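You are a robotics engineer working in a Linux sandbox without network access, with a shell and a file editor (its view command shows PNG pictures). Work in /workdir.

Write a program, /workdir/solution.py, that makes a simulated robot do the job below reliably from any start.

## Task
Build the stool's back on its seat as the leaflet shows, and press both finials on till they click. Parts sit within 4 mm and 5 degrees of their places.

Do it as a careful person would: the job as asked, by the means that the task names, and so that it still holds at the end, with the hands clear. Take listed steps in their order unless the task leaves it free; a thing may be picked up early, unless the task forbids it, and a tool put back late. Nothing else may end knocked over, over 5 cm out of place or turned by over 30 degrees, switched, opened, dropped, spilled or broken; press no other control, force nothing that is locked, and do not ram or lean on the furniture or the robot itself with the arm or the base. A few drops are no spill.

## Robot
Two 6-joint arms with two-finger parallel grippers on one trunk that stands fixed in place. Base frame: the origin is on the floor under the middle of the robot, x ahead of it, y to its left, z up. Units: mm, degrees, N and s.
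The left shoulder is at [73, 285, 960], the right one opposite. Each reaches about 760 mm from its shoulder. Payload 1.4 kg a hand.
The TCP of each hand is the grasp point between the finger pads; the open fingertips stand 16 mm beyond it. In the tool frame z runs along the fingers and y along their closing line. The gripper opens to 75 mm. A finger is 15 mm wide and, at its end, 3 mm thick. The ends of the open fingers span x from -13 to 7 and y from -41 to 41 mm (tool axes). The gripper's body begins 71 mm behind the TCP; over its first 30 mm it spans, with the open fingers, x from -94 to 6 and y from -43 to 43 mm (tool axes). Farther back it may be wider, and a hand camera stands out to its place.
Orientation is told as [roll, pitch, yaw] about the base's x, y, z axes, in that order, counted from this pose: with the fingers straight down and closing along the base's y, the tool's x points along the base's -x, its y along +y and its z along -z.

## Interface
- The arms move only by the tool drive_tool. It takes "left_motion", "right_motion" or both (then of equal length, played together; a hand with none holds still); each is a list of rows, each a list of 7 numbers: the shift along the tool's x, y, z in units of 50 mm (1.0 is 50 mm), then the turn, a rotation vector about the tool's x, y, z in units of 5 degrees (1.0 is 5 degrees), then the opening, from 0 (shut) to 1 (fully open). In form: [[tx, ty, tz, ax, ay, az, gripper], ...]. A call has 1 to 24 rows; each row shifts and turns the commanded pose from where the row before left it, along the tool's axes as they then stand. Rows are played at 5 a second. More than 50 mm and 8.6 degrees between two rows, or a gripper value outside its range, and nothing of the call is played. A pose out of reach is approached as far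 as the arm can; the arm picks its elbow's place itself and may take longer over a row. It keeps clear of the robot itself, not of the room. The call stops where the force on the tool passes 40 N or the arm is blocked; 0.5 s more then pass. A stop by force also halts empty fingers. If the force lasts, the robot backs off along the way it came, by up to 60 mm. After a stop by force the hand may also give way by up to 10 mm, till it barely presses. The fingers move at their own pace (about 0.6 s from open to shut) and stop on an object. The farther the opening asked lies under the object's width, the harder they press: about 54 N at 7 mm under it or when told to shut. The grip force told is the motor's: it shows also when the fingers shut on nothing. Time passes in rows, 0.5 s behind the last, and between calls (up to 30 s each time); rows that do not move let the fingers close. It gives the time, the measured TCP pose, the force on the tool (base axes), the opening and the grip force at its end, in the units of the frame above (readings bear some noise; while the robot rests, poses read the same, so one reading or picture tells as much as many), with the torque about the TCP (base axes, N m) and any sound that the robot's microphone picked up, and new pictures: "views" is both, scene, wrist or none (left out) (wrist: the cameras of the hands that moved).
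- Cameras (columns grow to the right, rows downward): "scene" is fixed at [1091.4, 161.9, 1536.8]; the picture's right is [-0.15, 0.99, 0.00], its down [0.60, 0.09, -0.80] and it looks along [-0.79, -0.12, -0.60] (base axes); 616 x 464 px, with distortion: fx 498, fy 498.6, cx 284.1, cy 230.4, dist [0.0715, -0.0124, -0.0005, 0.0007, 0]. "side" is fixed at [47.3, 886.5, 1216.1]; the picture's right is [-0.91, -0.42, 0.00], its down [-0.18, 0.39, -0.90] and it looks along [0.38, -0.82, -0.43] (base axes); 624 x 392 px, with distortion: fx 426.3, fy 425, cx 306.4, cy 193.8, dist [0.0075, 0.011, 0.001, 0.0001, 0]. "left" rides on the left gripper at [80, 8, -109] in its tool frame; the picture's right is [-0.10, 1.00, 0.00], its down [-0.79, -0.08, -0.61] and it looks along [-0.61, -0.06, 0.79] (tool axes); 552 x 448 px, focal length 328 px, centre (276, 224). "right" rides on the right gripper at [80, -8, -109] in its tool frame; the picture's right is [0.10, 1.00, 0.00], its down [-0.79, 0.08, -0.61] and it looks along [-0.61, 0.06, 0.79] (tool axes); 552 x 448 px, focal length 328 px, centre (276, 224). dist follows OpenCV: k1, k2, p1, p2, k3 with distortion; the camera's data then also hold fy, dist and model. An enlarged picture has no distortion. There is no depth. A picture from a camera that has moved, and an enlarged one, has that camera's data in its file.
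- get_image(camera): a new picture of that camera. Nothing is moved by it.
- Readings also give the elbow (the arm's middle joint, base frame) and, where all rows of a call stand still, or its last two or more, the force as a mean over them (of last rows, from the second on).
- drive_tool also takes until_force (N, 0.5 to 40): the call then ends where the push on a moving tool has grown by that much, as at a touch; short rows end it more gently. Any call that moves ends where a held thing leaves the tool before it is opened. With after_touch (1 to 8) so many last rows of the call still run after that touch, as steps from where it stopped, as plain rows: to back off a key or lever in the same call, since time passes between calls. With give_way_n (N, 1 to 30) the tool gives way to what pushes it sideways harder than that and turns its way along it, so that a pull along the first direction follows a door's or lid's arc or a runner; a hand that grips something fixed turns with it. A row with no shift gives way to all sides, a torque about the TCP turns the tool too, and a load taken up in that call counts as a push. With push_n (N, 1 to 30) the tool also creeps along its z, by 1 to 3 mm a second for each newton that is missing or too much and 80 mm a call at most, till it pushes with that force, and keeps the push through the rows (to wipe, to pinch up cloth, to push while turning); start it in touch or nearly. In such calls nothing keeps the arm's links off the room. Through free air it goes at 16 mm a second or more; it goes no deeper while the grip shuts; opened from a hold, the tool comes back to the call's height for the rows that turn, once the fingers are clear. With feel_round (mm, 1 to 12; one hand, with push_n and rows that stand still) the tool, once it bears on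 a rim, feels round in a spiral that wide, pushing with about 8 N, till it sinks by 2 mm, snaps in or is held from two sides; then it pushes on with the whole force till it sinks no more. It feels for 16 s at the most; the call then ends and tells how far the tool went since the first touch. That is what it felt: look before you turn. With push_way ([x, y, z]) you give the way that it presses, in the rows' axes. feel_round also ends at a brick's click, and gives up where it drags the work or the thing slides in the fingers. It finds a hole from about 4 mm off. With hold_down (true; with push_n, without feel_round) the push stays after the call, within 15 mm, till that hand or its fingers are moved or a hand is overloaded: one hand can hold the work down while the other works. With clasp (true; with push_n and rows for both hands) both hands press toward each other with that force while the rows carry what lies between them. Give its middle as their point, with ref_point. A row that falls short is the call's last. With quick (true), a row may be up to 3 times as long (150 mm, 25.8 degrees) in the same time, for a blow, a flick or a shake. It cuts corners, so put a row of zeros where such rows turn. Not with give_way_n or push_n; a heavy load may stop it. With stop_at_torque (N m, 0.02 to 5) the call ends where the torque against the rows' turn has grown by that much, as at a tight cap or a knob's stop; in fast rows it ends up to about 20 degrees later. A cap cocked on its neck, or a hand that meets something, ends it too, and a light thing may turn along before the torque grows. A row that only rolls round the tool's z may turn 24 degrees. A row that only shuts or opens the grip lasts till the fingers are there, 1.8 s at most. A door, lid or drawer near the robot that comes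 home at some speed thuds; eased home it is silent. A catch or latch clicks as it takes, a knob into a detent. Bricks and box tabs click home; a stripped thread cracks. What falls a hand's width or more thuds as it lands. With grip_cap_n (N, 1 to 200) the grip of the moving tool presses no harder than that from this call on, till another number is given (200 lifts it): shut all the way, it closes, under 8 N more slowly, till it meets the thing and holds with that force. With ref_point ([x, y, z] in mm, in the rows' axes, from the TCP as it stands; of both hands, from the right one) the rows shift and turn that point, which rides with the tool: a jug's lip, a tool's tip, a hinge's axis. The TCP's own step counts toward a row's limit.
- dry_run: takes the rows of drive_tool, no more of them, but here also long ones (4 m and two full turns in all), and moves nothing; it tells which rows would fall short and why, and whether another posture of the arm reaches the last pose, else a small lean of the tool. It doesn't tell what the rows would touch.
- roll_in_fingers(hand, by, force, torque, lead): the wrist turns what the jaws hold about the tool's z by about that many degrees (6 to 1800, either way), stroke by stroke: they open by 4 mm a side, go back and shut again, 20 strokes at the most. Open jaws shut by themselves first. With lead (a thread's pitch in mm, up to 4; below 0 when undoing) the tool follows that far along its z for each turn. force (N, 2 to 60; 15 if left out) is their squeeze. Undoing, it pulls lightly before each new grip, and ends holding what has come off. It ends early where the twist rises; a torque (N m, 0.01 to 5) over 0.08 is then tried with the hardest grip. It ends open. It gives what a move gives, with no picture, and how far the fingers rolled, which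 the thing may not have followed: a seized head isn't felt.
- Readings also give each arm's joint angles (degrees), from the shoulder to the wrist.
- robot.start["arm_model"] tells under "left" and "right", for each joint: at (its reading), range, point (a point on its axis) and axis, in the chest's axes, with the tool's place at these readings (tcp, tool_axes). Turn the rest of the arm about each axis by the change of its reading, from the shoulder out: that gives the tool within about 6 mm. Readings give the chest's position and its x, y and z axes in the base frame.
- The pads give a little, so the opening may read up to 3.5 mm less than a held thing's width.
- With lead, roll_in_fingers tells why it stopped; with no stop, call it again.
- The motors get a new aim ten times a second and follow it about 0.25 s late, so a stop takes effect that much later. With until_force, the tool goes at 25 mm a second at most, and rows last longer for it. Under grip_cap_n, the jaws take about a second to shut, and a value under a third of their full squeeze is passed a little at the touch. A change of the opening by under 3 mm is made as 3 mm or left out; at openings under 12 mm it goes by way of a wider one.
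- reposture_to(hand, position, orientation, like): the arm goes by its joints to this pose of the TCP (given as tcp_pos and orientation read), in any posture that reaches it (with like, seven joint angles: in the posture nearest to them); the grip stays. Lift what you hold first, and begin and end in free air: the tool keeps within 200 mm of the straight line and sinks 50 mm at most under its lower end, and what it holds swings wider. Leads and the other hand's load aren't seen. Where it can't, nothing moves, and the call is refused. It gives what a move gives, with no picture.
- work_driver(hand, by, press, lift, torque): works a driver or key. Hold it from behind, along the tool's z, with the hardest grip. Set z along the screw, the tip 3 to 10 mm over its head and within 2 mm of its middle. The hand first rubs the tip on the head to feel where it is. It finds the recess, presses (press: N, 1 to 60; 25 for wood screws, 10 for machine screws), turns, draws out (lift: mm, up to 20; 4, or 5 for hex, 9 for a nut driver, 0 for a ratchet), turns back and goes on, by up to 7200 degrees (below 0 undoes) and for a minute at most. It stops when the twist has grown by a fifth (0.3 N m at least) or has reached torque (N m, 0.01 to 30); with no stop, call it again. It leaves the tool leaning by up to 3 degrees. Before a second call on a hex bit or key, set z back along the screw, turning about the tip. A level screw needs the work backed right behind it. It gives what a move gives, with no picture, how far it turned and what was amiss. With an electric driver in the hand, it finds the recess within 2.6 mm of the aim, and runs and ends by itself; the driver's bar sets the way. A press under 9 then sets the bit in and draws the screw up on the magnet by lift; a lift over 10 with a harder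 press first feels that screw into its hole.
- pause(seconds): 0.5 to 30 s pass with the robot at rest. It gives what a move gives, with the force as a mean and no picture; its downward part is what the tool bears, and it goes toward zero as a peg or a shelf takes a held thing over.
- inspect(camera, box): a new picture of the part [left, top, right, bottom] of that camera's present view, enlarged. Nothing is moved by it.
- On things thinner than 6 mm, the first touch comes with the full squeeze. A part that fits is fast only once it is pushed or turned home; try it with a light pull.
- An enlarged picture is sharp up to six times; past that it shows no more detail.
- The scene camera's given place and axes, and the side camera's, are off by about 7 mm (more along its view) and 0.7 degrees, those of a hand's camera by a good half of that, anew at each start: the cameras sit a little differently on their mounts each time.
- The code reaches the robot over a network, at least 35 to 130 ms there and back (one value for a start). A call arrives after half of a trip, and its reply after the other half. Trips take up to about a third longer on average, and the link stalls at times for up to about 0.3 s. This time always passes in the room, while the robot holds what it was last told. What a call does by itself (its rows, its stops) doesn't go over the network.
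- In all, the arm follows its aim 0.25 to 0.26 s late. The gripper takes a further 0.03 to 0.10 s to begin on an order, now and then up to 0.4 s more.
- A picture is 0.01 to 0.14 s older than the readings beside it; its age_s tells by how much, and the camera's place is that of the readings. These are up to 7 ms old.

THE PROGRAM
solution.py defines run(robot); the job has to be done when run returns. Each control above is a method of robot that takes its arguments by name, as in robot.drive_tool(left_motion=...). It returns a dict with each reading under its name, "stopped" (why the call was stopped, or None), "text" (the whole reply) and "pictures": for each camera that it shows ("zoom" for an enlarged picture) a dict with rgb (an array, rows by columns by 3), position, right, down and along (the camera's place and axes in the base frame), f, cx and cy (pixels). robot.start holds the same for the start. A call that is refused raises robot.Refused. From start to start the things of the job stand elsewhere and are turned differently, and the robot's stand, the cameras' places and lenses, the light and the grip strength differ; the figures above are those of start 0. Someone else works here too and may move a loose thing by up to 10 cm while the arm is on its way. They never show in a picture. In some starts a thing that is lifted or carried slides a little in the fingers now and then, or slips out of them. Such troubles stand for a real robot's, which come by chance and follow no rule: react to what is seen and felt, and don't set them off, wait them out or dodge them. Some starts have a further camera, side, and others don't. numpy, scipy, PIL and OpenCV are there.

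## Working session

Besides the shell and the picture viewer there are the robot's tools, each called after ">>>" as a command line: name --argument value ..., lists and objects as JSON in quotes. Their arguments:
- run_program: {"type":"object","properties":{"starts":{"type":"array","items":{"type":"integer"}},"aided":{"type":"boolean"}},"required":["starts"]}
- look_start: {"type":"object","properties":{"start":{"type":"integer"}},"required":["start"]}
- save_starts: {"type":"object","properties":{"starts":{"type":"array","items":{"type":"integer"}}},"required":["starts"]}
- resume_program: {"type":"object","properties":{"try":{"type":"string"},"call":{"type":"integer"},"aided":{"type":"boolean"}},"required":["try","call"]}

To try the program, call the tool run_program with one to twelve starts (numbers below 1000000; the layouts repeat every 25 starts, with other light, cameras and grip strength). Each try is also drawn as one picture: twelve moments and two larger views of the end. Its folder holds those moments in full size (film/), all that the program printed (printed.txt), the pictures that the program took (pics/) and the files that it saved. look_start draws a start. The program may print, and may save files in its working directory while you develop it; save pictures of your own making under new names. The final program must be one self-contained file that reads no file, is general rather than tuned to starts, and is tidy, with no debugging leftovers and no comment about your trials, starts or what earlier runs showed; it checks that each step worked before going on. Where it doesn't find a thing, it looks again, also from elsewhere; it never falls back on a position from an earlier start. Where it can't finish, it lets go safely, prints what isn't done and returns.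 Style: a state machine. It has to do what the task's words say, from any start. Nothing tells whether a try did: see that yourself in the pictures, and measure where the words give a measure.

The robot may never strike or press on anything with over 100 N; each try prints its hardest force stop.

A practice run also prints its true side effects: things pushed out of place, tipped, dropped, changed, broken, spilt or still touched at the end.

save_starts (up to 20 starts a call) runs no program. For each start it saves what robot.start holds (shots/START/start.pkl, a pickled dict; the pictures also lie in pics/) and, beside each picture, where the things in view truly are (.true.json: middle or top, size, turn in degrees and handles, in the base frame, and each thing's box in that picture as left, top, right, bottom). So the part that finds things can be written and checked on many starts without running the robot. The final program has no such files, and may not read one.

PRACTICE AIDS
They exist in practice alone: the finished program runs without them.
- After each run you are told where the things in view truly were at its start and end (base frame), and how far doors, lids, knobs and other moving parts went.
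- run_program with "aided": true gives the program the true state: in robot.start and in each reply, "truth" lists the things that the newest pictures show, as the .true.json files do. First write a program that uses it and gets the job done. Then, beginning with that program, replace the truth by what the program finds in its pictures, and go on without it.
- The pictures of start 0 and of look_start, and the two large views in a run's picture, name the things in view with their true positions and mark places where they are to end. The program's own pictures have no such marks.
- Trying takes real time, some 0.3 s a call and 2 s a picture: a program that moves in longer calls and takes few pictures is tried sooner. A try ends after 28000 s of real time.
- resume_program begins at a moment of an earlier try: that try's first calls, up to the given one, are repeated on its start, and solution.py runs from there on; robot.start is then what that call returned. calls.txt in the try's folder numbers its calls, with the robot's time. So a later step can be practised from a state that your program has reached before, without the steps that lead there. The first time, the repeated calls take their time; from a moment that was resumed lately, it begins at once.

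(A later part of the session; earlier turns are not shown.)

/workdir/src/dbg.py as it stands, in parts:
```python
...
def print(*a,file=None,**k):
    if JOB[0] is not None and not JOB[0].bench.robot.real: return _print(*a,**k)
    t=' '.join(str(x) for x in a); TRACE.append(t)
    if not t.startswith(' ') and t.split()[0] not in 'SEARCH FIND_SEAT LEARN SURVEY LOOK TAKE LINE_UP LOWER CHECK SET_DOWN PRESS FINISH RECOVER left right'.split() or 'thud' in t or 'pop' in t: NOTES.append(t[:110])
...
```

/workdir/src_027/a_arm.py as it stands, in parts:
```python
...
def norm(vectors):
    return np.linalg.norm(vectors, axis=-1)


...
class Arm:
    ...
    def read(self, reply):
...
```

```bash
cd /workdir; python - <<'EOF'
import glob,re,numpy as np
for D in sorted(glob.glob('runs/02[2-8]*')):
    try: T=open(D+'/trace.txt').read().split('\n')
    except: continue
    for i,l in enumerate(T):
        if l.startswith(('LINE_UP','FIT_IN')) and not T[i-1].startswith('RECOVER'):
            f=[x for x in T[i+1:i+12] if ' fit ' in x and 'group' not in x]
            if not f: continue
            x=f[0]; mv=np.array(re.findall(r'\[(.*?)\]',x)[1].split(),float); ln=float(x.split('lean ')[1].split('@')[0])
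            if np.linalg.norm(mv)>9 or ln>(8 if 'post' in x else 5): print(D[5:],x[:130])
EOF
grep -B14 -A4 "spindle 4 does not sit" runs/028_start141/trace.txt | cut -c1-150;  grep -B6 -A4 "spindle 3 does not sit" runs/028_start140/trace.txt | cut -c1-150
```

```text
024_start108    fit finial #454 rl [  48.2 -121.   205. ] moved [-9.9 -1.6  5.6] lean 25.1@-163 yaw 15.2 q 0.54
024_start108    fit finial #500 rl [  59.3 -122.   200.5] moved [ 5.5 -0.1 -1.4] lean 21.4@-164 yaw 15.0 q 0.52
024_start108    fit finial #562 rl [  54.5 -121.1  205.5] moved [5.9 4.6 8.4] lean 11.4@-168 yaw 15.1 q 0.56
024_start110    fit finial #359 lr [ 54.9 118.6 197.4] moved [ 1.   1.3 -2.4] lean 16.1@158 yaw -15.4 q 0.56
024_start110    fit finial #408 lr [ 35.5 121.1 199.8] moved [ 0.8 -3.2 -1.4] lean 33.6@-15 yaw -14.9 q 0.63
024_start110    fit finial #527 rl [  54.4 -117.3  201.2] moved [ 1.9  3.6 -0.1] lean 12.9@-147 yaw 30.5 q 0.52
024_start110    fit finial #640 rl [  60.7 -115.4  202.4] moved [4.  1.1 0.1] lean 15.8@-150 yaw 30.0 q 0.43
024_start116    fit post #261 rl [  45.8 -125.    24.9] moved [8.6 3.3 0.5] lean 6.3@16 yaw 22.2 q 0.65
026_start15    fit post #265 rl [  43.6 -125.4   20.7] moved [ 8.8  1.9 -0.5] lean 7.3@18 yaw 15.3 q 0.74
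026_start21    fit post #238 rl [ 38.2 117.9  22.6] moved [ 8.9 -0.8 -2.5] lean 7.9@2 yaw 0.3 q 0.53
028_start131    fit spindle #87 rr [  27.2 -290.    32.2] moved [  4.4 -10.4  21.3] lean 93.0@0 yaw -175.2 q 0.64
028_start134    fit spindle #218 ll [158.  235.2  -8.2] moved [11.4 29.2 -5.7] lean 102.0@69 yaw -114.8 q 0.31
028_start135    fit post #299 rr [ 292.9 -169.7  -22.6] moved [-6.8 -0.1 -1.2] lean 88.5@175 yaw 174.1 q 0.78
028_start137    fit spindle #94 ll [200.7 234.8 -18.8] moved [2.7 6.2 0. ] lean 90.4@-100 yaw 72.4 q 0.27
028_start138    fit spindle #122 rr [ 172.5 -182.5    3.7] moved [ -5.5  -1.8 -12.3] lean 114.8@26 yaw -150.8 q 0.24
028_start139    fit spindle #194 rr [ 202.5 -307.4   11. ] moved [-17.2 -10.6  13.3] lean 83.2@175 yaw 179.6 q 0.64
028_start141    fit spindle #237 ll [179.  276.1  -2.8] moved [-4.6  2.1 11.4] lean 94.7@85 yaw -92.4 q 0.28
028_start142    fit rail #374 lr [ -9.4  15.2 199.5] moved [-2.2 12.2  1.8] lean 1.3@-29 yaw -0.9 q 0.58
028_start142    fit rail #425 lr [ -1.6  27.3 191.8] moved [-0.5 14.5  0.9] lean 3.1@-98 yaw -0.4 q 0.59
   approach right 3 miss [ 1.4  0.1 -1.5] bias [ 0.1  0.3 -0.4  0.1  0.2 -0.1]
   tie r px [282.  41.] by [ 0.9 -1.  -1.5] total [ 0.9 -1.  -0.2]
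   tie l px [281.  80.] by [0.  0.3 0.1] total [-0.2  0.4 -0.5]
   fit spindle #138 rl [131.5  22.6   2.9] moved [ 0.6 -0.2 -1.6] lean 0.5@-29 yaw 75.0 q 0.88
   approach right 3 miss [0.5 0.3 1.9] bias [ 0.3  0.4 -0.2 -0.3  0.4  0.1]
   tie r px [283.  40.] by [0.4 1.1 2.3] total [1.3 0.2 2.2]
   tie l px [283.  76.] by [-0.1  0.1 -0.1] total [-0.3  0.4 -0.6]
   fit spindle #143 rl [130.7  22.9   7.6] moved [ 0.3  0.3 -0.3] lean 0.2@-125 yaw 75.2 q 0.89
LOWER #143 t=317 
   sink: tcp off [ 0.7 -1.  -0.7] turn [-0.  -0.1 -0.1] F [0.5 0.1 3.9] w 16.2
CHECK #144 t=321 
   release: off [ 0.7 -1.  -0.7] lean 0.1@148 yaw 74.9 F [0.5 0.1 3.9] w 16.2
 SHORT 145 right row 1 (row 1: the arm can't take that pose from this posture; short by 0.0 mm and 3.0 degrees)
   fit spindle #149 rl [130.1  23.  -25.5] moved [-0.4  0.8 -5.5] lean 0.3@161 yaw 75.0 q 0.93
the spindle 4 does not sit right
RECOVER #149 t=326 
LOOK #150 t=329 
   fit spindle #158 ll [128.9  22.4 -20.6] moved [-0.9 -1.1  4.9] lean 0.2@-104 yaw 75.0 q 0.97
TAKE #158 t=343 right spindle no. 4 at [ -20.5 -322.3   60.6] cost 6 tilt 54 head -37 -> spindle 3
   fit spindle #278 rl [130.6 -23.5   5.1] moved [ 1.3 -0.6  0.2] lean 0.4@-55 yaw 52.8 q 0.91
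LOWER #278 t=671 
   sink: tcp off [ 0.  -0.1 -0.8] turn [ 0.1  0.2 -0.4] F [ 0.5 -0.2  3.7] w 16.2
CHECK #279 t=676 
   release: off [ 0.1 -0.2 -0.8] lean 0.3@-21 yaw 52.1 F [ 0.5 -0.2  3.7] w 16.2
   fit spindle #283 rl [132.4 -22.3 -25.5] moved [ 2.7 -0.2 -5.5] lean 0.4@-44 yaw 52.5 q 0.90
the spindle 3 does not sit right
RECOVER #283 t=680 
LOOK #284 t=682 
   fit spindle #292 rr [128.4 -22.8 -23.5] moved [-4.2 -1.1  1.9] lean 0.7@-79 yaw 52.5 q 0.97
TAKE #292 t=696 right spindle no. 5 at [ 120.1 -320.9   60.6] cost 5 tilt 54 head -7 -> spindle 2
```

```bash
cd /workdir; grep -A14 "INJECTED" runs/028_start133/trace.txt | cut -c1-150; echo; grep -B22 -A8 "has not arrived" runs/028_start139/trace.txt | cut -c1-170; echo; grep -B5 -A4 "has not arrived" runs/028_start140/trace.txt runs/027_start15/trace.txt -h | cut -c1-170
```

```text
INJECTED spindle 5 at [ -20. -321.  104.] #104
RECOVER #104 t=219 
LINE_UP #106 t=222 
   tie r px [325. -65.] by [0. 0. 0.] total [0. 0. 0.]
   tie l px [289.  74.] by [-0.2 -0.1 -0.5] total [-0.2 -0.1 -0.5]
   fit spindle #112 r [126.6  63.6  37.2] moved [ 0.9 -0.9 -7.7] lean 4.5@167 yaw 52.8 q 0.48
   fit spindle #112 l [124.7  58.3  59.6] moved [ 2.  -3.1 14.8] lean 3.9@127 yaw 52.7 q 0.48
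   fit spindle #112 rl [111.6  52.7  44.2] moved [ 0.6 -1.1 -1.8] lean 10.1@55 yaw 52.7 q 0.43
   fit spindle #112 rl [111.2  44.4  25.9] moved [  2.5  -0.5 -22.1] lean 16.3@63 yaw 52.5 q 0.76
the spindle has turned in the fingers
RECOVER #112 t=233 
LINE_UP #114 t=237 
the spindle cannot be put there as it is held
RECOVER #114 t=237 
SET_DOWN #116 t=240 

   fit spindle #170 rl [131.6  22.9 -19.7] moved [1.1 0.5 0.3] lean 0.3@178 yaw 75.0 q 0.92
TAKE #170 t=401 right spindle no. 7 at [  50.5 -323.6   60.6] cost 6 tilt 54 head 0 -> spindle 3
   fit group #173 r [ 1.7 -0.5 -3.1] moved [-0.1 -0.4 -0.2] lean 0.6@82 yaw -0.3 q 0.81
   fit spindle #173 r [  50.2 -324.4  -22.9] moved [0.1 0.2 0.1] lean 0.6@71 yaw -0.3 q 0.86
   approach right 3 miss [-1.3 -0.6 -1.4] bias [ 0.2 -0.  -0.8  0.5  0.4  0.2]
LINE_UP #179 t=428 
  SOUND 181 heard thud
INJECTED spindle 3 at [  47. -298.  293.] #182
RECOVER #182 t=434 
SEARCH #185 t=440 
LOOK #188 t=444 
   fit spindle #194 rr [ 202.5 -307.4   11. ] moved [-17.2 -10.6  13.3] lean 83.2@175 yaw 179.6 q 0.64
   fit spindle #194 rr [  46.9 -297.1   22.5] moved [ -6.8 -11.1   8. ] lean 94.8@-3 yaw 178.9 q 0.54
TAKE #194 t=455 right spindle no. 12 at [ 118.5 -301.2    8.4] cost 102 tilt 50 head -2 -> (array([-40. ,  55. ,   8.5]), 90)
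   fit spindle #197 r [ 224.8 -327.9   16.5] moved [ 22.8 -23.2   6.8] lean 90.9@177 yaw -1.5 q 0.78
   approach right 2 miss [-0.2 -0.2  0.9] bias [-0.   0.2 -0.8  0.6 -0.1 -0. ]
SET_DOWN #205 t=486 
   release: off [13.1 20.3 20.6] lean 96.6@-139 yaw -135.3 F [-1.1 -3.   2.6] w 15.6
LOOK #214 t=509 
   fit spindle #222 ll [ 46.7 134.5   4.9] moved [24.1 24.  -1.8] lean 88.8@-138 yaw 40.8 q 0.96
   fit spindle #222 ll [-74.   27.7   7. ] moved [28.8 27.9 -3.5] lean 91.4@41 yaw 40.6 q 0.97
TAKE #222 t=523 left spindle no. 12 at [-11.2  82.9   5. ] cost 79 tilt -29 head 41 -> spindle 3
the left arm has not arrived
RECOVER #225 t=533 
the left arm cannot reach along the way
RECOVER #227 t=536 
the left arm cannot reach along the way
RECOVER #229 t=539 
the left arm cannot reach along the way
RECOVER #231 t=541 
the left arm cannot reach along the way

SEARCH #879 t=2118 
SEARCH #882 t=2130 
SEARCH #885 t=2139 
SEARCH #888 t=2146 
SEARCH #891 t=2153 
the left arm has not arrived
RECOVER #894 t=2165 
SEARCH #895 t=2167 
LOOK #900 t=2178 
   fit spindle #906 ll [ 57.7 452.2  10.9] moved [ 3.4 -8.8 13.9] lean 101.9@105 yaw -72.8 q 0.00
--
  SOUND 433 heard snap
   lean 14 tcp [-3.2 -1.  -2.3] turn [-0.5  0.9  0.1] F [ 0.2 -1.6 19.5] w 28.1
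   lean 0 tcp [-2.7  0.4 -0.8] turn [-0.2  0.6  0.2] F [-1.3 -0.8  1.7] w 28.1
   release: off [-1.5  0.6  0.4] lean 0.4@53 yaw 15.4 F [-1.3 -0.8  1.7] w 28.1
LOOK #436 t=1051 
the right arm has not arrived
RECOVER #439 t=1057 
LOOK #440 t=1058 
   fit finial #446 r [ 257.3 -411.4  -17.2] moved [-0.2 -0.9  0. ] lean 79.0@158 yaw 158.0 q 0.80
   fit finial #446 r [ 233.8 -403.5  -17.2] moved [-0.6 -1.4  0. ] lean 79.0@161 yaw 161.5 q 0.89
```

```bash
cd /workdir; grep -A70 "INJECTED rail" runs/028_start142/trace.txt | grep -v "fit group" | cut -c1-170
```

```text
INJECTED rail at [ -5. 341.  24.] #348
RECOVER #348 t=739 
SEARCH #351 t=745 
LOOK #354 t=749 
   fit rail #360 ll [-95.2 364.9 -28. ] moved [-0.3 -0.8  0.9] lean 0.3@-89 yaw -43.0 q 0.94
TAKE #360 t=758 left rail no. 12 at [-30.5 304.3 -12.3] cost 10 tilt -14 head 61 -> rail
   fit rail #363 l [-98.3 363.1 -26.2] moved [-1.7 -0.4  1.5] lean 0.5@-85 yaw -41.7 q 0.77
   approach left 2 miss [ 0.   1.3 -1.3] bias [ 0.3 -0.1 -0.2  0.4  0.1  0. ]
LINE_UP #368 t=779 
   fit rail #374 lr [ -9.4  15.2 199.5] moved [-2.2 12.2  1.8] lean 1.3@-29 yaw -0.9 q 0.58
   fit rail #374 lr [ -9.3  15.5 198.7] moved [-2.2 13.6  1.5] lean 1.3@-47 yaw -0.2 q 0.56
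   approach left 3 miss [ 1.   0.4 -1.7] [ 0.4  0.4 -1.8] bias [ 0.4 -0.2 -0.4  0.9  0.2  0.1]
   fit rail #379 lr [  0.6   1.5 176.5] moved [-0.2  2.1 -1.5] lean 0.3@130 yaw 0.7 q 0.57
   fit rail #379 lr [  0.7   1.7 176.2] moved [-0.1 -1.5 -1.6] lean 0.4@128 yaw -1.8 q 0.59
   approach left 1 miss [ 0.2  0.2 -2.6] [ 0.9  0.2 -1.6] bias [ 0.4 -0.4 -0.4  0.9  0.1  0.1]
   fit rail #382 lr [  1.    0.1 178.1] moved [ 0.4 -0.8  0.5] lean 0.5@-109 yaw -0.5 q 0.60
   fit rail #382 lr [  0.9   0.4 177.9] moved [ 0.3 -0.2  0.2] lean 0.6@-101 yaw -0.3 q 0.59
LOWER #382 t=810 
   sink: tcp off [-1.3 -7.3 26.1] turn [-2.9 -1.1 -0.2] F [ 2.5  1.1 11.2] w 31.3
the rail does not go in
RECOVER #385 t=821 
LINE_UP #387 t=824 
   fit rail #393 lr [ -1.2  -5.9 202.3] moved [-0.3 -6.   2.3] lean 4.2@101 yaw -0.3 q 0.56
   fit rail #393 lr [ -1.1  -5.5 201.7] moved [ -0.5 -11.6   2.5] lean 4.2@104 yaw -4.1 q 0.65
the rail has turned in the fingers
RECOVER #393 t=830 
LINE_UP #395 t=835 
the rail cannot be put there as it is held
RECOVER #395 t=835 
SET_DOWN #397 t=838 
   release: off [ 0.2 -0.6  1.4] lean 0.3@-15 yaw -165.3 F [-2.4 -1.2  5.2] w 31.3
LOOK #405 t=860 
   fit rail #411 ll [ 68.2 355.2 -29.2] moved [ 1.8  0.8 -1.2] lean 0.4@-73 yaw -167.4 q 0.96
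TAKE #411 t=870 left rail no. 12 at [-18.2 335.8 -13.2] cost 10 tilt -20 head -67 -> rail
   fit rail #414 l [ 67.  352.8 -28. ] moved [-1.  -3.4  1.5] lean 0.4@-51 yaw -166.7 q 0.83
   approach left 1 miss [ 0.2 -0.7 -2.2] bias [ 0.  -0.1 -0.   0.2  0.2  0.2]
LINE_UP #418 t=886 
   fit rail #425 lr [ -1.6  27.3 191.8] moved [-0.5 14.5  0.9] lean 3.1@-98 yaw -0.4 q 0.59
   fit rail #425 lr [ -1.1  28.2 190.5] moved [-0.2 16.4  0.6] lean 3.3@-108 yaw 0.2 q 0.58
   approach left 2 miss [ 0.6  0.7 -2.6] [ 1.1  0.7 -2.9] bias [ 0.3 -0.4 -0.2  0.5  0.2  0.2]
   fit rail #429 lr [  0.2   1.  175.9] moved [-0.7 -0.6 -0.8] lean 0.7@122 yaw -0.7 q 0.58
   fit rail #429 lr [ -0.3   0.6 178. ] moved [-1.  -2.2  0.1] lean 0.5@38 yaw -1.5 q 0.54
LOWER #429 t=907 
   sink: tcp off [-1.5 -5.8 22.6] turn [-3.2 -0.2  0.2] F [ 5.2  1.6 11.1] w 32.5
CHECK #430 t=913 
   release: off [-1.4 -6.  23. ] lean 3.2@93 yaw 0.2 F [ 5.2  1.6 11.1] w 32.5
   fit rail #434 lr [  6.1   3.6 134.9] moved [6.2 0.1 3.9] lean 1.0@46 yaw -2.4 q 0.32
the rail does not sit right
RECOVER #434 t=918 
LOOK #435 t=921 
   fit rail #443 ll [ 17.4  -4.4 136.1] moved [ 10.8 -12.7   1.9] lean 0.9@76 yaw -5.5 q 0.45
   fit rail #443 ll [ 16.  -12.5 171.6] moved [-0.1 -6.4 13.5] lean 14.7@9 yaw -4.8 q 0.80
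TAKE #443 t=934 left rail no. 12 at [105.6 -19.  165.4] cost 11 tilt 35 head -53 -> rail
   fit rail #446 l [ 10.5 -19.  173.8] moved [-5.2 -3.6  2.8] lean 14.6@16 yaw -3.2 q 0.59
   approach left 2 miss [ 0.4  0.8 -1.1] bias [ 0.3 -0.2  0.1  0.1  0.2  0. ]
LINE_UP #451 t=955 
```

```bash
cd /workdir && wc -l src/*.py && cat src/a_arm.py
```

```text
   556 src/a_arm.py
   271 src/b_see.py
   399 src/c_parts.py
   161 src/d_bench.py
   129 src/dbg.py
   147 src/e_plan.py
   433 src/f_job.py
  2096 total
"""Builds the stool's back: six spindles, two posts, the rail and two finials.

Places are in the seat's frame (mm, degrees): the origin is the middle of the arc of holes, on the
seat's top, and x points to the arc's crown. The holes also serve as the pattern on which each arm
learns how far its readings are off. Parts are found by fitting their outlines to the pictures of
the two hand cameras.
"""

from collections import Counter
from contextlib import suppress
from functools import lru_cache
from itertools import product

import cv2
import numpy as np
from scipy.spatial.distance import cdist
from scipy.spatial.transform import Rotation


class Trouble(Exception):
    """A step did not work; the state machine decides what follows."""


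# ---------------------------------------------------------------------------------------- geometry

UP = np.array([0.0, 0.0, 1.0])
CHANCE = np.random.default_rng(1)


def norm(vectors):
    return np.linalg.norm(vectors, axis=-1)


def unit(vectors):
    return vectors / (norm(vectors)[..., None] + 1e-12)


def heading(degrees):
    angle = np.radians(degrees)
    return np.stack([np.cos(angle), np.sin(angle), 0 * angle], -1)


def bearing(vectors):
    return np.degrees(np.arctan2(vectors[..., 1], vectors[..., 0]))


def ring(height, radius, angles=range(0, 360, 20)):
    return height * UP + radius * heading(angles)


def wrap(degrees):
    return (degrees + 180) % 360 - 180


def frame(origin=(0, 0, 0), turn=(0, 0, 0), axes=None):
    """4 x 4 poses from origins and either rotation vectors or axes (columns)."""
    if axes is None:
        turn = np.asarray(turn, float)
        axes = Rotation.from_rotvec(np.radians(turn.reshape(-1, 3))).as_matrix().reshape(turn.shape + (3,))
    origin = np.asarray(origin, float)
    pose = np.zeros(np.broadcast_shapes(origin.shape[:-1], axes.shape[:-2]) + (4, 4))
    pose[..., :3, :3], pose[..., :3, 3], pose[..., 3, 3] = axes, origin, 1
    return pose


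def place(pose):
    return pose[..., :3, 3]


def turn_of(pose):
    return Rotation.from_matrix(pose[..., :3, :3]).as_rotvec(degrees=True)


def inverse(pose):
    return np.linalg.inv(pose)


def apply(pose, points):
    return points @ np.swapaxes(pose[..., :3, :3], -1, -2) + place(pose)[..., None, :]


def at(pose, point):
    return pose[..., :3, :3] @ np.asarray(point, float) + place(pose)


def lean(pose):
    return np.degrees(np.arccos(np.clip(pose[..., 2, 2], -1, 1)))


def spun(yaw):
    return frame(turn=np.multiply.outer(yaw, UP))


def hand_pose(point, yaw, tilt):
    """The fingers point down, raised by tilt toward the heading yaw."""
    return frame(point) @ spun(yaw) @ frame(turn=np.multiply.outer(180 - np.asarray(tilt), [0, 1, 0]))


def moved_balls(pose, balls):
    """Balls are rows of x, y, z and radius."""
    centres = apply(pose, balls[:, :3])
    return np.concatenate([centres, np.broadcast_to(balls[:, 3:], centres.shape[:-1] + (1,))], -1)


# -------------------------------------------------------------------------------------------- arms

JOINT_LOW = np.array([-148.0, -88, 17, -88, 2, -118])
JOINT_HIGH = np.array([173.0, 118, 175, 88, 178, 118])
FRICTION = np.array([0.22, 1.25, 0.65, 0.75, 0.55, 0.55])  # how far a sliding joint trails its aim
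LEAST_SLIDE = np.array([0.55, 0.8, 0.8, 0.8, 0.9, 0.9])   # a way that surely takes up a joint's play
STIFFNESS = np.array([24.0, 24, 24, 3, 3, 3])              # N mm for a degree, a degree
FULL_OPENING = 75.0
BACK_OFF = 50.0                                            # how far from a grasp the hand takes its last look
TABLE = -28.0
FINGERTIP = np.array([6.0, 0.0, 15.5])                    # the corner that the hand's camera sees
SHOULDERS = {"left": np.array([60.0, 300, 960]), "right": np.array([60.0, -300, 960])}
PLINTH = np.array([[-200.0, -500, 812], [168, 500, 915]])  # the slab that both arms stand on
FIRST_LOOK = np.array([430.0, 50, 770])                   # the middle of the bench, in the base frame

# An arm's errors: joint zeros, its place, the camera's shift and turn, sag and play of the joints.
ZERO, SHIFT, LENS_SHIFT, LENS_TURN, SAG, PLAY = (slice(*ends) for ends in
                                                 [(0, 6), (6, 9), (9, 12), (12, 15), (15, 18), (18, 24)])
ERROR_SPREAD = np.r_[[2.0] * 6, [18.0] * 3, [4.0] * 3, [0.45] * 3, 0.6, 0.6, 0.3, [0.08] * 6]
VIEW_SPREAD = np.r_[[0.08] * 6, [0.4] * 3, np.zeros(15)]  # what changes from picture to picture
USUAL_PLAY = -np.array([0.1, 0.05, 0.0, 0.05, 0.1, 0.1])

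FINGER_SHAPE = np.array([  # x, z and thickness, in the tool's frame
    [3, 13, 4], [-3, 13, 4], [-9, 7, 4], [3, 2, 5], [-15, -3, 5], [2, -12, 7], [-10, -15, 7], [-24, -17, 7],
    [0, -28, 12], [-18, -32, 12], [-35, -32, 11], [-2, -45, 17], [-25, -50, 17], [-50, -50, 15],
    [-4, -61, 21], [-30, -62, 21], [-55, -62, 21], [-78, -63, 18]], float)
PALM_BALLS = np.array([[x, y, -87, 18] for x in (-78, -44, -10) for y in (-30, 0, 30)]
                      + [[-44, 0, -125, 32], [-44, 0, -160, 36]], float)
HAND = 2 * len(FINGER_SHAPE) + len(PALM_BALLS)  # the number of its balls without the camera
LINK_RADII = np.array([45.0, 45, 45, 42, 42, 42, 45, 36, 38])


def hand_balls(opening, lens=(80, 0, -109)):
    """The hand and its camera as balls in the tool's frame; the two fingers come first, row by row."""
    x, z, thickness = np.repeat(FINGER_SHAPE, 2, 0).T
    y = (opening + thickness) / 2 * np.tile([1, -1], len(FINGER_SHAPE))
    camera = np.add(lens, [3, 0, -4])
    stalk = [np.r_[camera + share * (np.array([-14, 0, -140]) - camera), 7] for share in (0.3, 0.55)]
    return np.vstack([np.c_[x, y, z, thickness / 2], PALM_BALLS, np.r_[camera, 17], *stalk])


def chain(side, joints):
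    """The tool's pose and points along the arm, measured from the arm's foot."""
    q = np.moveaxis(np.radians(joints), -1, 0)[..., None]
    out = heading(joints[..., 0] * side)
    across = np.cross(UP, out)

    def pitched(angle):
        return np.sin(angle) * out + np.cos(angle) * UP

    shoulder, forearm = 20 * out, pitched(q[1] + q[2])
    elbow = shoulder + 264 * pitched(q[1])
    wrist = elbow + 245 * forearm + 60 * pitched(q[1] + q[2] - np.pi / 2)
    pitch = q[1] + q[2] + q[3]
    under = pitched(pitch + np.pi / 2)
    z = np.sin(q[4]) * pitched(pitch) + side * np.cos(q[4]) * across
    x = np.cos(q[5]) * under + side * np.sin(q[5]) * np.cross(z, under)
    knuckle = wrist + 74 * pitched(pitch)
    links = [(shoulder + 2 * elbow) / 3, elbow, *(wrist - way * forearm for way in (190, 142, 95, 47, 0)),
             knuckle - 45 * under, knuckle - 72 * under]
    return frame(knuckle + 166.3 * z + 44 * x, axes=np.stack([x, np.cross(z, x), z], -1)), links


def unchain(side, pose):
    """Joint angles for poses measured from the arm's foot; NaN where they are out of reach."""
    x, z = pose[..., :3, 0], pose[..., :3, 2]
    knuckle = place(pose) - 166.3 * z - 44 * x
    out = heading(bearing(knuckle))
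    pitch = np.arctan2((z * out).sum(-1), z[..., 2]) % (2 * np.pi)
    reach = (knuckle * out).sum(-1) - 20 - 74 * np.sin(pitch)
    rise = knuckle[..., 2] - 74 * np.cos(pitch)
    forearm = np.hypot(245, 60)
    with np.errstate(invalid="ignore"):
        bend = np.arccos((reach ** 2 + rise ** 2 - 264 ** 2 - forearm ** 2) / (2 * 264 * forearm))
    lift = np.arctan2(reach, rise) - np.arctan2(forearm * np.sin(bend), 264 + forearm * np.cos(bend))
    elbow = bend + np.arctan2(60, 245)
    under = np.cos(pitch)[..., None] * out - np.sin(pitch)[..., None] * UP
    swivel = np.arccos(np.clip(side * (z * np.cross(UP, out)).sum(-1), -1, 1))
    roll = np.arctan2((x * np.cross(z, under)).sum(-1), (x * under).sum(-1))
    swing = np.radians(bearing(out))
    return np.degrees(np.stack([swing * side, lift, elbow, pitch - lift - elbow, swivel, roll * side], -1))


def room(joints):
    """Degrees left to the nearest joint limit; negative where the pose is out of reach."""
    return np.nan_to_num(np.minimum(joints - JOINT_LOW, JOINT_HIGH - joints).min(-1), nan=-99)


def weight_on(joints):
    """The share of their greatest load that the three pitching joints bear."""
    levers = np.sin(np.radians(np.cumsum(joints[..., 1:4], -1)))
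    return levers @ np.array([[0.46, 0, 0], [0.4, 0.75, 0], [0.14, 0.25, 1]])


def read_pose(reply, name):
    axes = Rotation.from_euler("xyz", reply[name + "_orientation"], degrees=True).as_matrix()
    return frame(reply[name + "_tcp_pos"], axes=axes * [-1, 1, -1])


def picture_pose(picture):
    axes = np.array([picture["right"], picture["down"], picture["along"]]).T
    return frame(picture["position"], axes=Rotation.from_matrix(axes).as_matrix())


class Arm:
    """One arm: what it reads, how far that is off, and its motions, which are planned in joint angles."""

    def __init__(self, robot, name):
        self.robot, self.name = robot, name
        self.side = 1 if name == "right" else -1
        self.mount = inverse(read_pose(robot.start, name)) @ picture_pose(robot.start["pictures"][name])
        self.expected = np.zeros(len(ERROR_SPREAD))
        self.expected[SHIFT], self.expected[PLAY] = SHOULDERS[name] - FIRST_LOOK, USUAL_PLAY
        self.spread = ERROR_SPREAD.copy()
        self.error, self.doubt = self.expected.copy(), np.diag(self.spread ** 2)
        self.sightings, self.white, self.learnt = [], np.ones(3), False
        self.play, self.bias = np.zeros(6), np.zeros(6)
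        self.load, self.weight = np.zeros((0, 4)), 0.0  # what the hand holds, as balls, and in newtons
        self.ahead = np.zeros((0, 6))                   # postures soon to be taken
        self.joints, self.heard, self.touching = None, "", False
        self.shunned = []                               # poses at which a grasp has failed
        self.read(robot.start)
        self.aim, self.opening = self.joints, min(self.width, FULL_OPENING)

    def read(self, reply):
        joints = self.joints_at(read_pose(reply, self.name))
        if np.isnan(joints).any():
            joints = np.delete(np.array(reply[self.name + "_joint angles"], float), 2)
        if self.joints is not None:
            self.play = np.clip(self.play + (joints - self.joints) / 0.15, -1, 1)
        self.joints, self.width, self.reply = joints, reply[self.name + "_width"], reply
        self.heard += str(reply.get("heard") or "")

    def joints_at(self, reading):
        return unchain(self.side, frame(-SHOULDERS[self.name]) @ reading)

    def true_joints(self, joints, play, error):
        sag = np.insert(weight_on(joints) * error[..., SAG], [0, 3, 3], 0, -1)
        return joints + error[..., ZERO] + sag + play * error[..., PLAY]

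    def pose_at(self, joints, play=0, error=None):
        """The tool's true pose at these readings."""
        error = self.error if error is None else error
        return frame(error[..., SHIFT]) @ chain(self.side, self.true_joints(joints, play, error))[0]

    def lens(self, error=None):
        """The camera's true pose on the tool."""
        error = self.error if error is None else error
        return frame(turn=error[..., LENS_TURN]) @ frame(error[..., LENS_SHIFT]) @ self.mount

    @property
    def pose(self):
        return self.pose_at(self.joints, self.play)

    @property
    def foot(self):
        return self.error[SHIFT]

    @property
    def gape(self):
        return max(self.opening, self.width)

    @property
    def empty(self):
        return self.width < 5

    def solve(self, pose):
        """The readings at which the tool truly has this pose."""
        true = unchain(self.side, frame(-self.foot) @ pose)
        first = true - self.error[ZERO]
        return first + true - self.true_joints(first, 0, self.error)

    def line(self, start, end, step=8.0):
        """Joint angles along a straight way between two poses."""
        turn = turn_of(end @ inverse(start))
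        count = int(max(norm(place(end) - place(start)) / step, norm(turn) / 3)) + 2
        shares = np.linspace(0, 1, count)[:, None]
        axes = frame(turn=shares * turn)[:, :3, :3] @ start[:3, :3]
        return self.solve(frame(place(start) + shares * (place(end) - place(start)), axes=axes))

    def balls(self, joints, opening=None, laden=True):
        """The hand (fingers first), what it holds and the arm, as balls."""
        hand = hand_balls(self.gape if opening is None else opening, place(self.lens()))
        hand = np.vstack([hand, self.load]) if laden else hand
        pose, links = chain(self.side, self.true_joints(joints, 0, self.error))
        links = np.insert(np.stack(links, -2), 3, LINK_RADII, -1)
        return np.concatenate([moved_balls(pose, hand), links], -2) + np.r_[self.foot, 0]

    def screen(self):
        """The hand as balls that cover all it hides from a camera."""
        balls = self.balls(self.joints, laden=False)
        balls[:2 * len(FINGER_SHAPE), 3] += 4
        return balls

    def play_rows(self, aims, **options):
        """Sends joint aims, one a row, as the tool's own steps."""
        aims = np.clip(aims, JOINT_LOW + 0.5, JOINT_HIGH - 0.5)
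        for first in range(0, len(aims), 24):
            way = np.vstack([self.aim, aims[first:first + 24]])
            if not self.drive(way, **options):
                return
            was_touching, self.touching = self.touching, "leant on" in self.reply["text"]
            if self.touching and not was_touching:
                self.drive(way[::-1])
                raise Trouble(f"the {self.name} arm has touched something")

    def drive(self, way, **options):
        """One call, from the present aim through further ones; False if it falls short."""
        poses = chain(self.side, way)[0]
        steps = inverse(poses[:-1]) @ poses[1:]
        rows = np.c_[place(steps) / 50, turn_of(steps) / 5, np.full(len(steps), self.opening / FULL_OPENING)]
        self.read(self.robot.drive_tool(**{self.name + "_motion": rows.tolist()}, **options))
        self.aim = way[-1]
        if self.reply["stopped"]:
            self.aim = self.joints
            raise Trouble(f"the {self.name} arm was stopped: {self.reply['stopped']}")
        if "out of reach" in self.reply["text"]:
            self.stand()
            return False
        return True

    def stand(self):
        """Makes the measured pose the commanded one; after a row has fallen short, the latter is not known."""
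        position, orientation, joints = (self.reply[f"{self.name}_{key}"] for key in ("tcp_pos", "orientation", "joint angles"))
        self.aim = self.joints
        self.read(self.robot.reposture_to(hand=self.name, position=position, orientation=orientation, like=joints))

    def paced(self, waypoints, speed):
        """Rows that pass the waypoints at up to speed (mm a row), easing in and out."""
        dense = np.vstack([np.linspace(a, b, 12) for a, b in zip(waypoints[:-1], waypoints[1:])])
        poses = chain(self.side, dense)[0]
        steps = inverse(poses[:-1]) @ poses[1:]
        way = np.r_[0, np.cumsum(np.maximum(norm(place(steps)), 5.5 * norm(turn_of(steps))) + 1e-6)]
        count = int(way[-1] / speed) + 3
        paces = np.minimum(1, np.minimum(np.arange(count) + 1, count - np.arange(count)) / 3)
        marks = np.cumsum(paces) / paces.sum() * way[-1]
        return np.stack([np.interp(marks, way, column) for column in dense.T], -1)

    def drag(self, way):
        """How far the joints' aims must lie beyond their angles while they go this way."""
        return self.bias + self.bend(self.joints, -self.weight) + FRICTION * np.clip(way / 0.4, -1, 1)

    def sweep(self, waypoints, speed=38):
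        """A quick move through free air."""
        ways, self.bias = np.diff(np.vstack([self.joints, waypoints]), axis=0), 0.5 * self.bias
        rows = self.paced(np.vstack([self.aim, waypoints + 0.4 * self.drag(0 * ways) + 0.6 * self.drag(ways)]), speed)
        self.play_rows(rows)
        self.read(self.robot.pause(seconds=1.0))
        if abs(self.joints - waypoints[-1]).max() > 6:
            self.stand()
            raise Trouble(f"the {self.name} arm has not arrived")

    def glide(self, path, speed=10, **options):
        """A slow move that keeps close to its path, because the joints' friction is allowed for."""
        if room(path).min() < 1:
            raise Trouble(f"the {self.name} arm cannot reach along the way")
        rows = self.paced(path, speed)
        ahead = np.vstack([rows[1:], rows[-1:]]) - np.vstack([path[:1], rows[:-1]])
        aims = rows + self.drag(ahead * len(rows) * 0.5)
        self.play_rows(np.vstack([self.paced(np.array([self.aim, aims[0]]), 30), aims[1:], aims[-1], aims[-1]]), **options)

    def glide_to(self, pose, speed=10, **options):
        self.glide(self.line(self.pose_at(self.joints), pose), speed, **options)

    def approach(self, pose, back, tolerance, points=((0, 0, 0),), slack=0.0):
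        """Comes to a pose from the offset back with all joints sliding; again till the tool's points are in line.

        slack is the share of a miss along that way which does not count.
        """
        goal, start, points = self.solve(pose), self.solve(frame(back) @ pose), np.array(points, float)
        if min(room(goal), room(start)) < 1:
            raise Trouble(f"the {self.name} arm cannot reach the place")
        way = np.where(goal - start > -0.3, 1, -1) * np.maximum(abs(goal - start), LEAST_SLIDE)
        scale = max(1, 0.55 / np.sin(np.radians(goal[2] - 14) / 2))  # a stretched arm needs wider corrections
        for _ in range(3):
            run_up = goal - way + self.drag(-way)
            slide = np.linspace(goal - way, goal, 7) + self.drag(way)
            self.play_rows(np.vstack([self.paced(np.array([self.aim, run_up]), 20), run_up, slide, slide[[-1, -1]]]))
            self.bias = np.clip(self.bias + np.clip(0.5 * (goal - self.joints), -0.6 * scale, 0.6 * scale), -2 * scale, 2 * scale)
            misses = apply(self.pose_at(self.joints), points) - apply(pose, points)
            if norm(misses - slack * np.outer(misses @ unit(back), unit(back))).max() < tolerance:
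                break

    def shift(self, way, speed=10):
        self.glide_to(frame(way) @ self.pose_at(self.joints), speed)

    def leave(self, ways, speed):
        """Moves straight by the first of these ways that is within reach."""
        pose = self.pose_at(self.joints)
        paths = [self.line(pose, frame(way) @ pose) for way in ways]
        self.glide(next((path for path in paths if room(path).min() >= 1), paths[0]), speed)

    def rise(self, height):
        self.leave([height * UP, 0.6 * height * UP, 0.3 * height * UP], 7)

    def back_off(self):
        self.leave([-BACK_OFF * self.pose[:3, 2], -0.6 * BACK_OFF * self.pose[:3, 2], BACK_OFF * UP], 12)

    def bend(self, joints, force):
        """How far the joints' aims must lie beyond these angles for the hand to push straight down with force."""
        heights = place(self.pose_at(joints + np.vstack([np.zeros(6), 0.1 * np.eye(6)])))[:, 2]
        return -force * (heights[1:] - heights[0]) / 0.1 / STIFFNESS

    def sink(self, pose, force, **options):
        """Lowers the hand to a pose against a drag that grows to force; unforeseen, that would bend it off its line."""
        path = self.line(self.pose_at(self.joints), pose, 3)
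        self.glide(path + np.outer(np.linspace(-0.35, 1, len(path)).clip(0), self.bend(path[-1], force)), 5, **options)

    def lean_on(self, rest, force):
        """Pushes down with force on what the hand touches at the joint angles rest."""
        bend = self.bend(rest, force)
        self.play_rows(self.paced(np.array([self.aim, rest + bend + self.drag(bend)]), 6))

    def grip(self, opening):
        self.opening = opening
        self.play_rows(np.tile(self.aim, (3, 1)), grip_cap_n=200)


# ------------------------------------------------------------------------------------ free space

def box(low, high, rounding=0.0):
    """An upright box between two corners, with rounded upright edges."""
    return np.array(low, np.float32), np.array(high, np.float32), rounding


def box_distance(points, boxes, reach=80.0):
    x, y, z = np.ascontiguousarray(points.reshape(-1, 3).T, np.float32)
    least = np.full(len(x), reach, np.float32)
    for low, high, rounding in boxes:
        near = np.flatnonzero((z < high[2] + reach) & (x > low[0] - reach) & (x < high[0] + reach)
                              & (y > low[1] - reach) & (y < high[1] + reach))
        along, across, rise = (np.maximum(low[k] - way[near], way[near] - high[k]) for k, way in enumerate((x, y, z)))
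        least[near] = np.minimum(least[near], outside(outside(along + rounding, across + rounding) - rounding, rise))
    return least.reshape(points.shape[:-1])


def outside(a, b):
    """The distance from a corner, given the distances from its two faces."""
    return np.sqrt(np.maximum(a, 0) ** 2 + np.maximum(b, 0) ** 2) + np.minimum(np.maximum(a, b), 0)


def ball_distance(points, groups, reach=80.0):
    flat = points.reshape(-1, 3)
    x, y, z = np.ascontiguousarray(flat.T, np.float32)
    least = np.full(len(flat), reach)
    for balls in groups:
        low, high = (balls[:, :3] - balls[:, 3:]).min(0) - reach, (balls[:, :3] + balls[:, 3:]).max(0) + reach
        near = np.flatnonzero((x > low[0]) & (x < high[0]) & (y > low[1]) & (y < high[1]) & (z > low[2]) & (z < high[2]))
        for some in np.array_split(near, len(near) // 30000 + 1):
            least[some] = np.minimum(least[some], (cdist(flat[some], balls[:, :3]) - balls[:, 3]).min(1))
    return least.reshape(points.shape[:-1])


class Space:
    """What stands in the arms' way, and ways round it."""

    MARGIN = 28.0

    def __init__(self, arms):
        self.arms, self.boxes, self.things = arms, {}, {}

    def supposing(self, things):
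        """The same space with other things in it."""
        space = Space(self.arms)
        space.boxes, space.things = self.boxes, things
        return space

    def ground(self, points):
        """The height of the top on which something would lie at each point."""
        heights = np.full(points.shape[:-1], -np.inf)
        for low, high, rounding in self.boxes.values():
            if high[2] <= 0:
                over = box_distance(points * [1, 1, 0] + high * UP, [(low, high, rounding)]) <= 0
                heights = np.where(over, np.maximum(heights, high[2]), heights)
        return heights

    def in_sight(self, eye, points, screens, ignore=()):
        """Whether nothing lies between the eye and each point; screens are further groups of balls."""
        ways = eye[..., None, :] - points
        marks = np.minimum(np.r_[2, 6, np.arange(11, 130, 5), np.arange(130, 400, 12)], norm(ways)[..., None] - 30)
        samples = points[..., None, :] + marks[..., None] * unit(ways)[..., None, :]
        boxes = [each for name, each in self.boxes.items() if not name.startswith("unseen")]
        things = [balls * [1, 1, 1, 0.8] for name, balls in self.things.items() if name not in ignore]
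        return ((box_distance(samples, boxes, 1.0).min(-1) > -1)
                & (ball_distance(samples[..., 2:, :], screens + things, 1.0).min(-1) > 0))

    def gap(self, balls, ignore=()):
        """For each set of balls that lies on a top, its distance from what stands beside it."""
        things = [thing for name, thing in self.things.items() if name not in ignore]
        boxes = [each for name, each in self.boxes.items() if name not in ("table", "unseen left", "unseen right")]
        to_boxes = box_distance(balls[..., :3], boxes)
        to_boxes[self.ground(balls[..., :3]) > TABLE] = np.inf
        return (np.minimum(to_boxes, ball_distance(balls[..., :3], things)) - balls[..., 3]).min(-1)

    def clearance(self, arm, joints, opening=None, ignore=(), laden=True):
        """For each set of joint angles, the gap between the arm and what is nearest."""
        balls = arm.balls(joints, opening, laden)
        plinth = box(*(arm.foot - SHOULDERS[arm.name] + PLINTH))
        column = box(arm.foot - [62, 62, 70], arm.foot + [62, 62, 70], 62)
        boxes = [plinth, column] + [each for name, each in self.boxes.items() if name not in ignore]
        groups = [other.balls(posture) + [0, 0, 0, 20] for other in self.arms
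                  if other is not arm and other.name not in ignore for posture in (other.joints, *other.ahead)]
        groups += [thing for name, thing in self.things.items() if name not in ignore]
        to_boxes = box_distance(balls[..., :3], boxes) - balls[..., 3]
        to_boxes[..., :10] *= 3  # the fingertips may come close to a top
        as_read = apply(frame(arm.foot) @ chain(arm.side, joints)[0] @ inverse(arm.pose_at(joints)), balls[..., :HAND, :3])
        as_read = box_distance(as_read, [plinth]) - balls[..., :HAND, 3] - 12  # the robot's own guard goes by its readings
        to_boxes[..., :HAND] = np.minimum(to_boxes[..., :HAND], as_read)
        return np.minimum(to_boxes, ball_distance(balls[..., :3], groups) - balls[..., 3]).min(-1)

    def route(self, arm, goal):
        """Waypoints to the goal: straight if that is clear, else the shortest clear detour."""
        ends = np.array([arm.joints, goal])
        poses, end_gaps = arm.pose_at(ends), self.clearance(arm, ends)

        def lack(vias):
            """The share of the wanted gap that is missing, row by row."""
            joints = arm.paced(np.vstack([ends[0], *vias, goal]), 22)
            from_ends = norm(place(arm.pose_at(joints))[:, None] - place(poses))
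            need = np.minimum((end_gaps - 3 + 0.15 * from_ends).min(1), self.MARGIN)
            return ((need - self.clearance(arm, joints)) / np.maximum(need, 9)).clip(0)

        def length(vias):
            return (norm(np.diff(np.vstack([ends[0], *vias, goal]), axis=0) * [8, 8, 6, 3, 3, 1.5])).sum()

        detours = [np.zeros((0, 6))]
        for scale in (20, 40, 70, 100, 140, 180, 230):
            for _ in range(20):
                shifts = scale * (CHANCE.normal(size=(2, 3)) * 0.35 + UP * CHANCE.uniform(0, 1.4, (2, 1)))
                shifts += unit(arm.foot - place(poses)) * scale * CHANCE.uniform(-0.3, 1.2, (2, 1))
                vias = arm.solve(frame(shifts) @ poses)
                vias = vias[(room(vias) > 4) & (CHANCE.random(2) < 0.85)]
                detours += [vias] if len(vias) else []

        def trials():
            """Ever longer detours, then small changes to the best one."""
            yield from sorted(detours, key=length)
            for _ in range(300):
                way, leg = np.vstack([ends[0], best, goal]), CHANCE.integers(len(best) + 1)
                vias = np.insert(best, leg, way[leg:leg + 2].mean(0), 0) if len(best) < 4 else best.copy()
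                vias[min(leg, len(vias) - 1)] += CHANCE.normal(size=6) * CHANCE.uniform(1, 14)
                if least.max() > 0.2 and room(vias).min() > 4:
                    yield vias

        best, least = None, np.array([np.inf])
        for vias in trials():
            best, least = min((best, least), (vias, lack(vias)), key=lambda pair: norm(pair[1]))
            if not least.any():
                break
        if least.max() > 0.4:
            raise Trouble(f"the {arm.name} arm finds no clear way")
        return np.vstack([best, goal])
```

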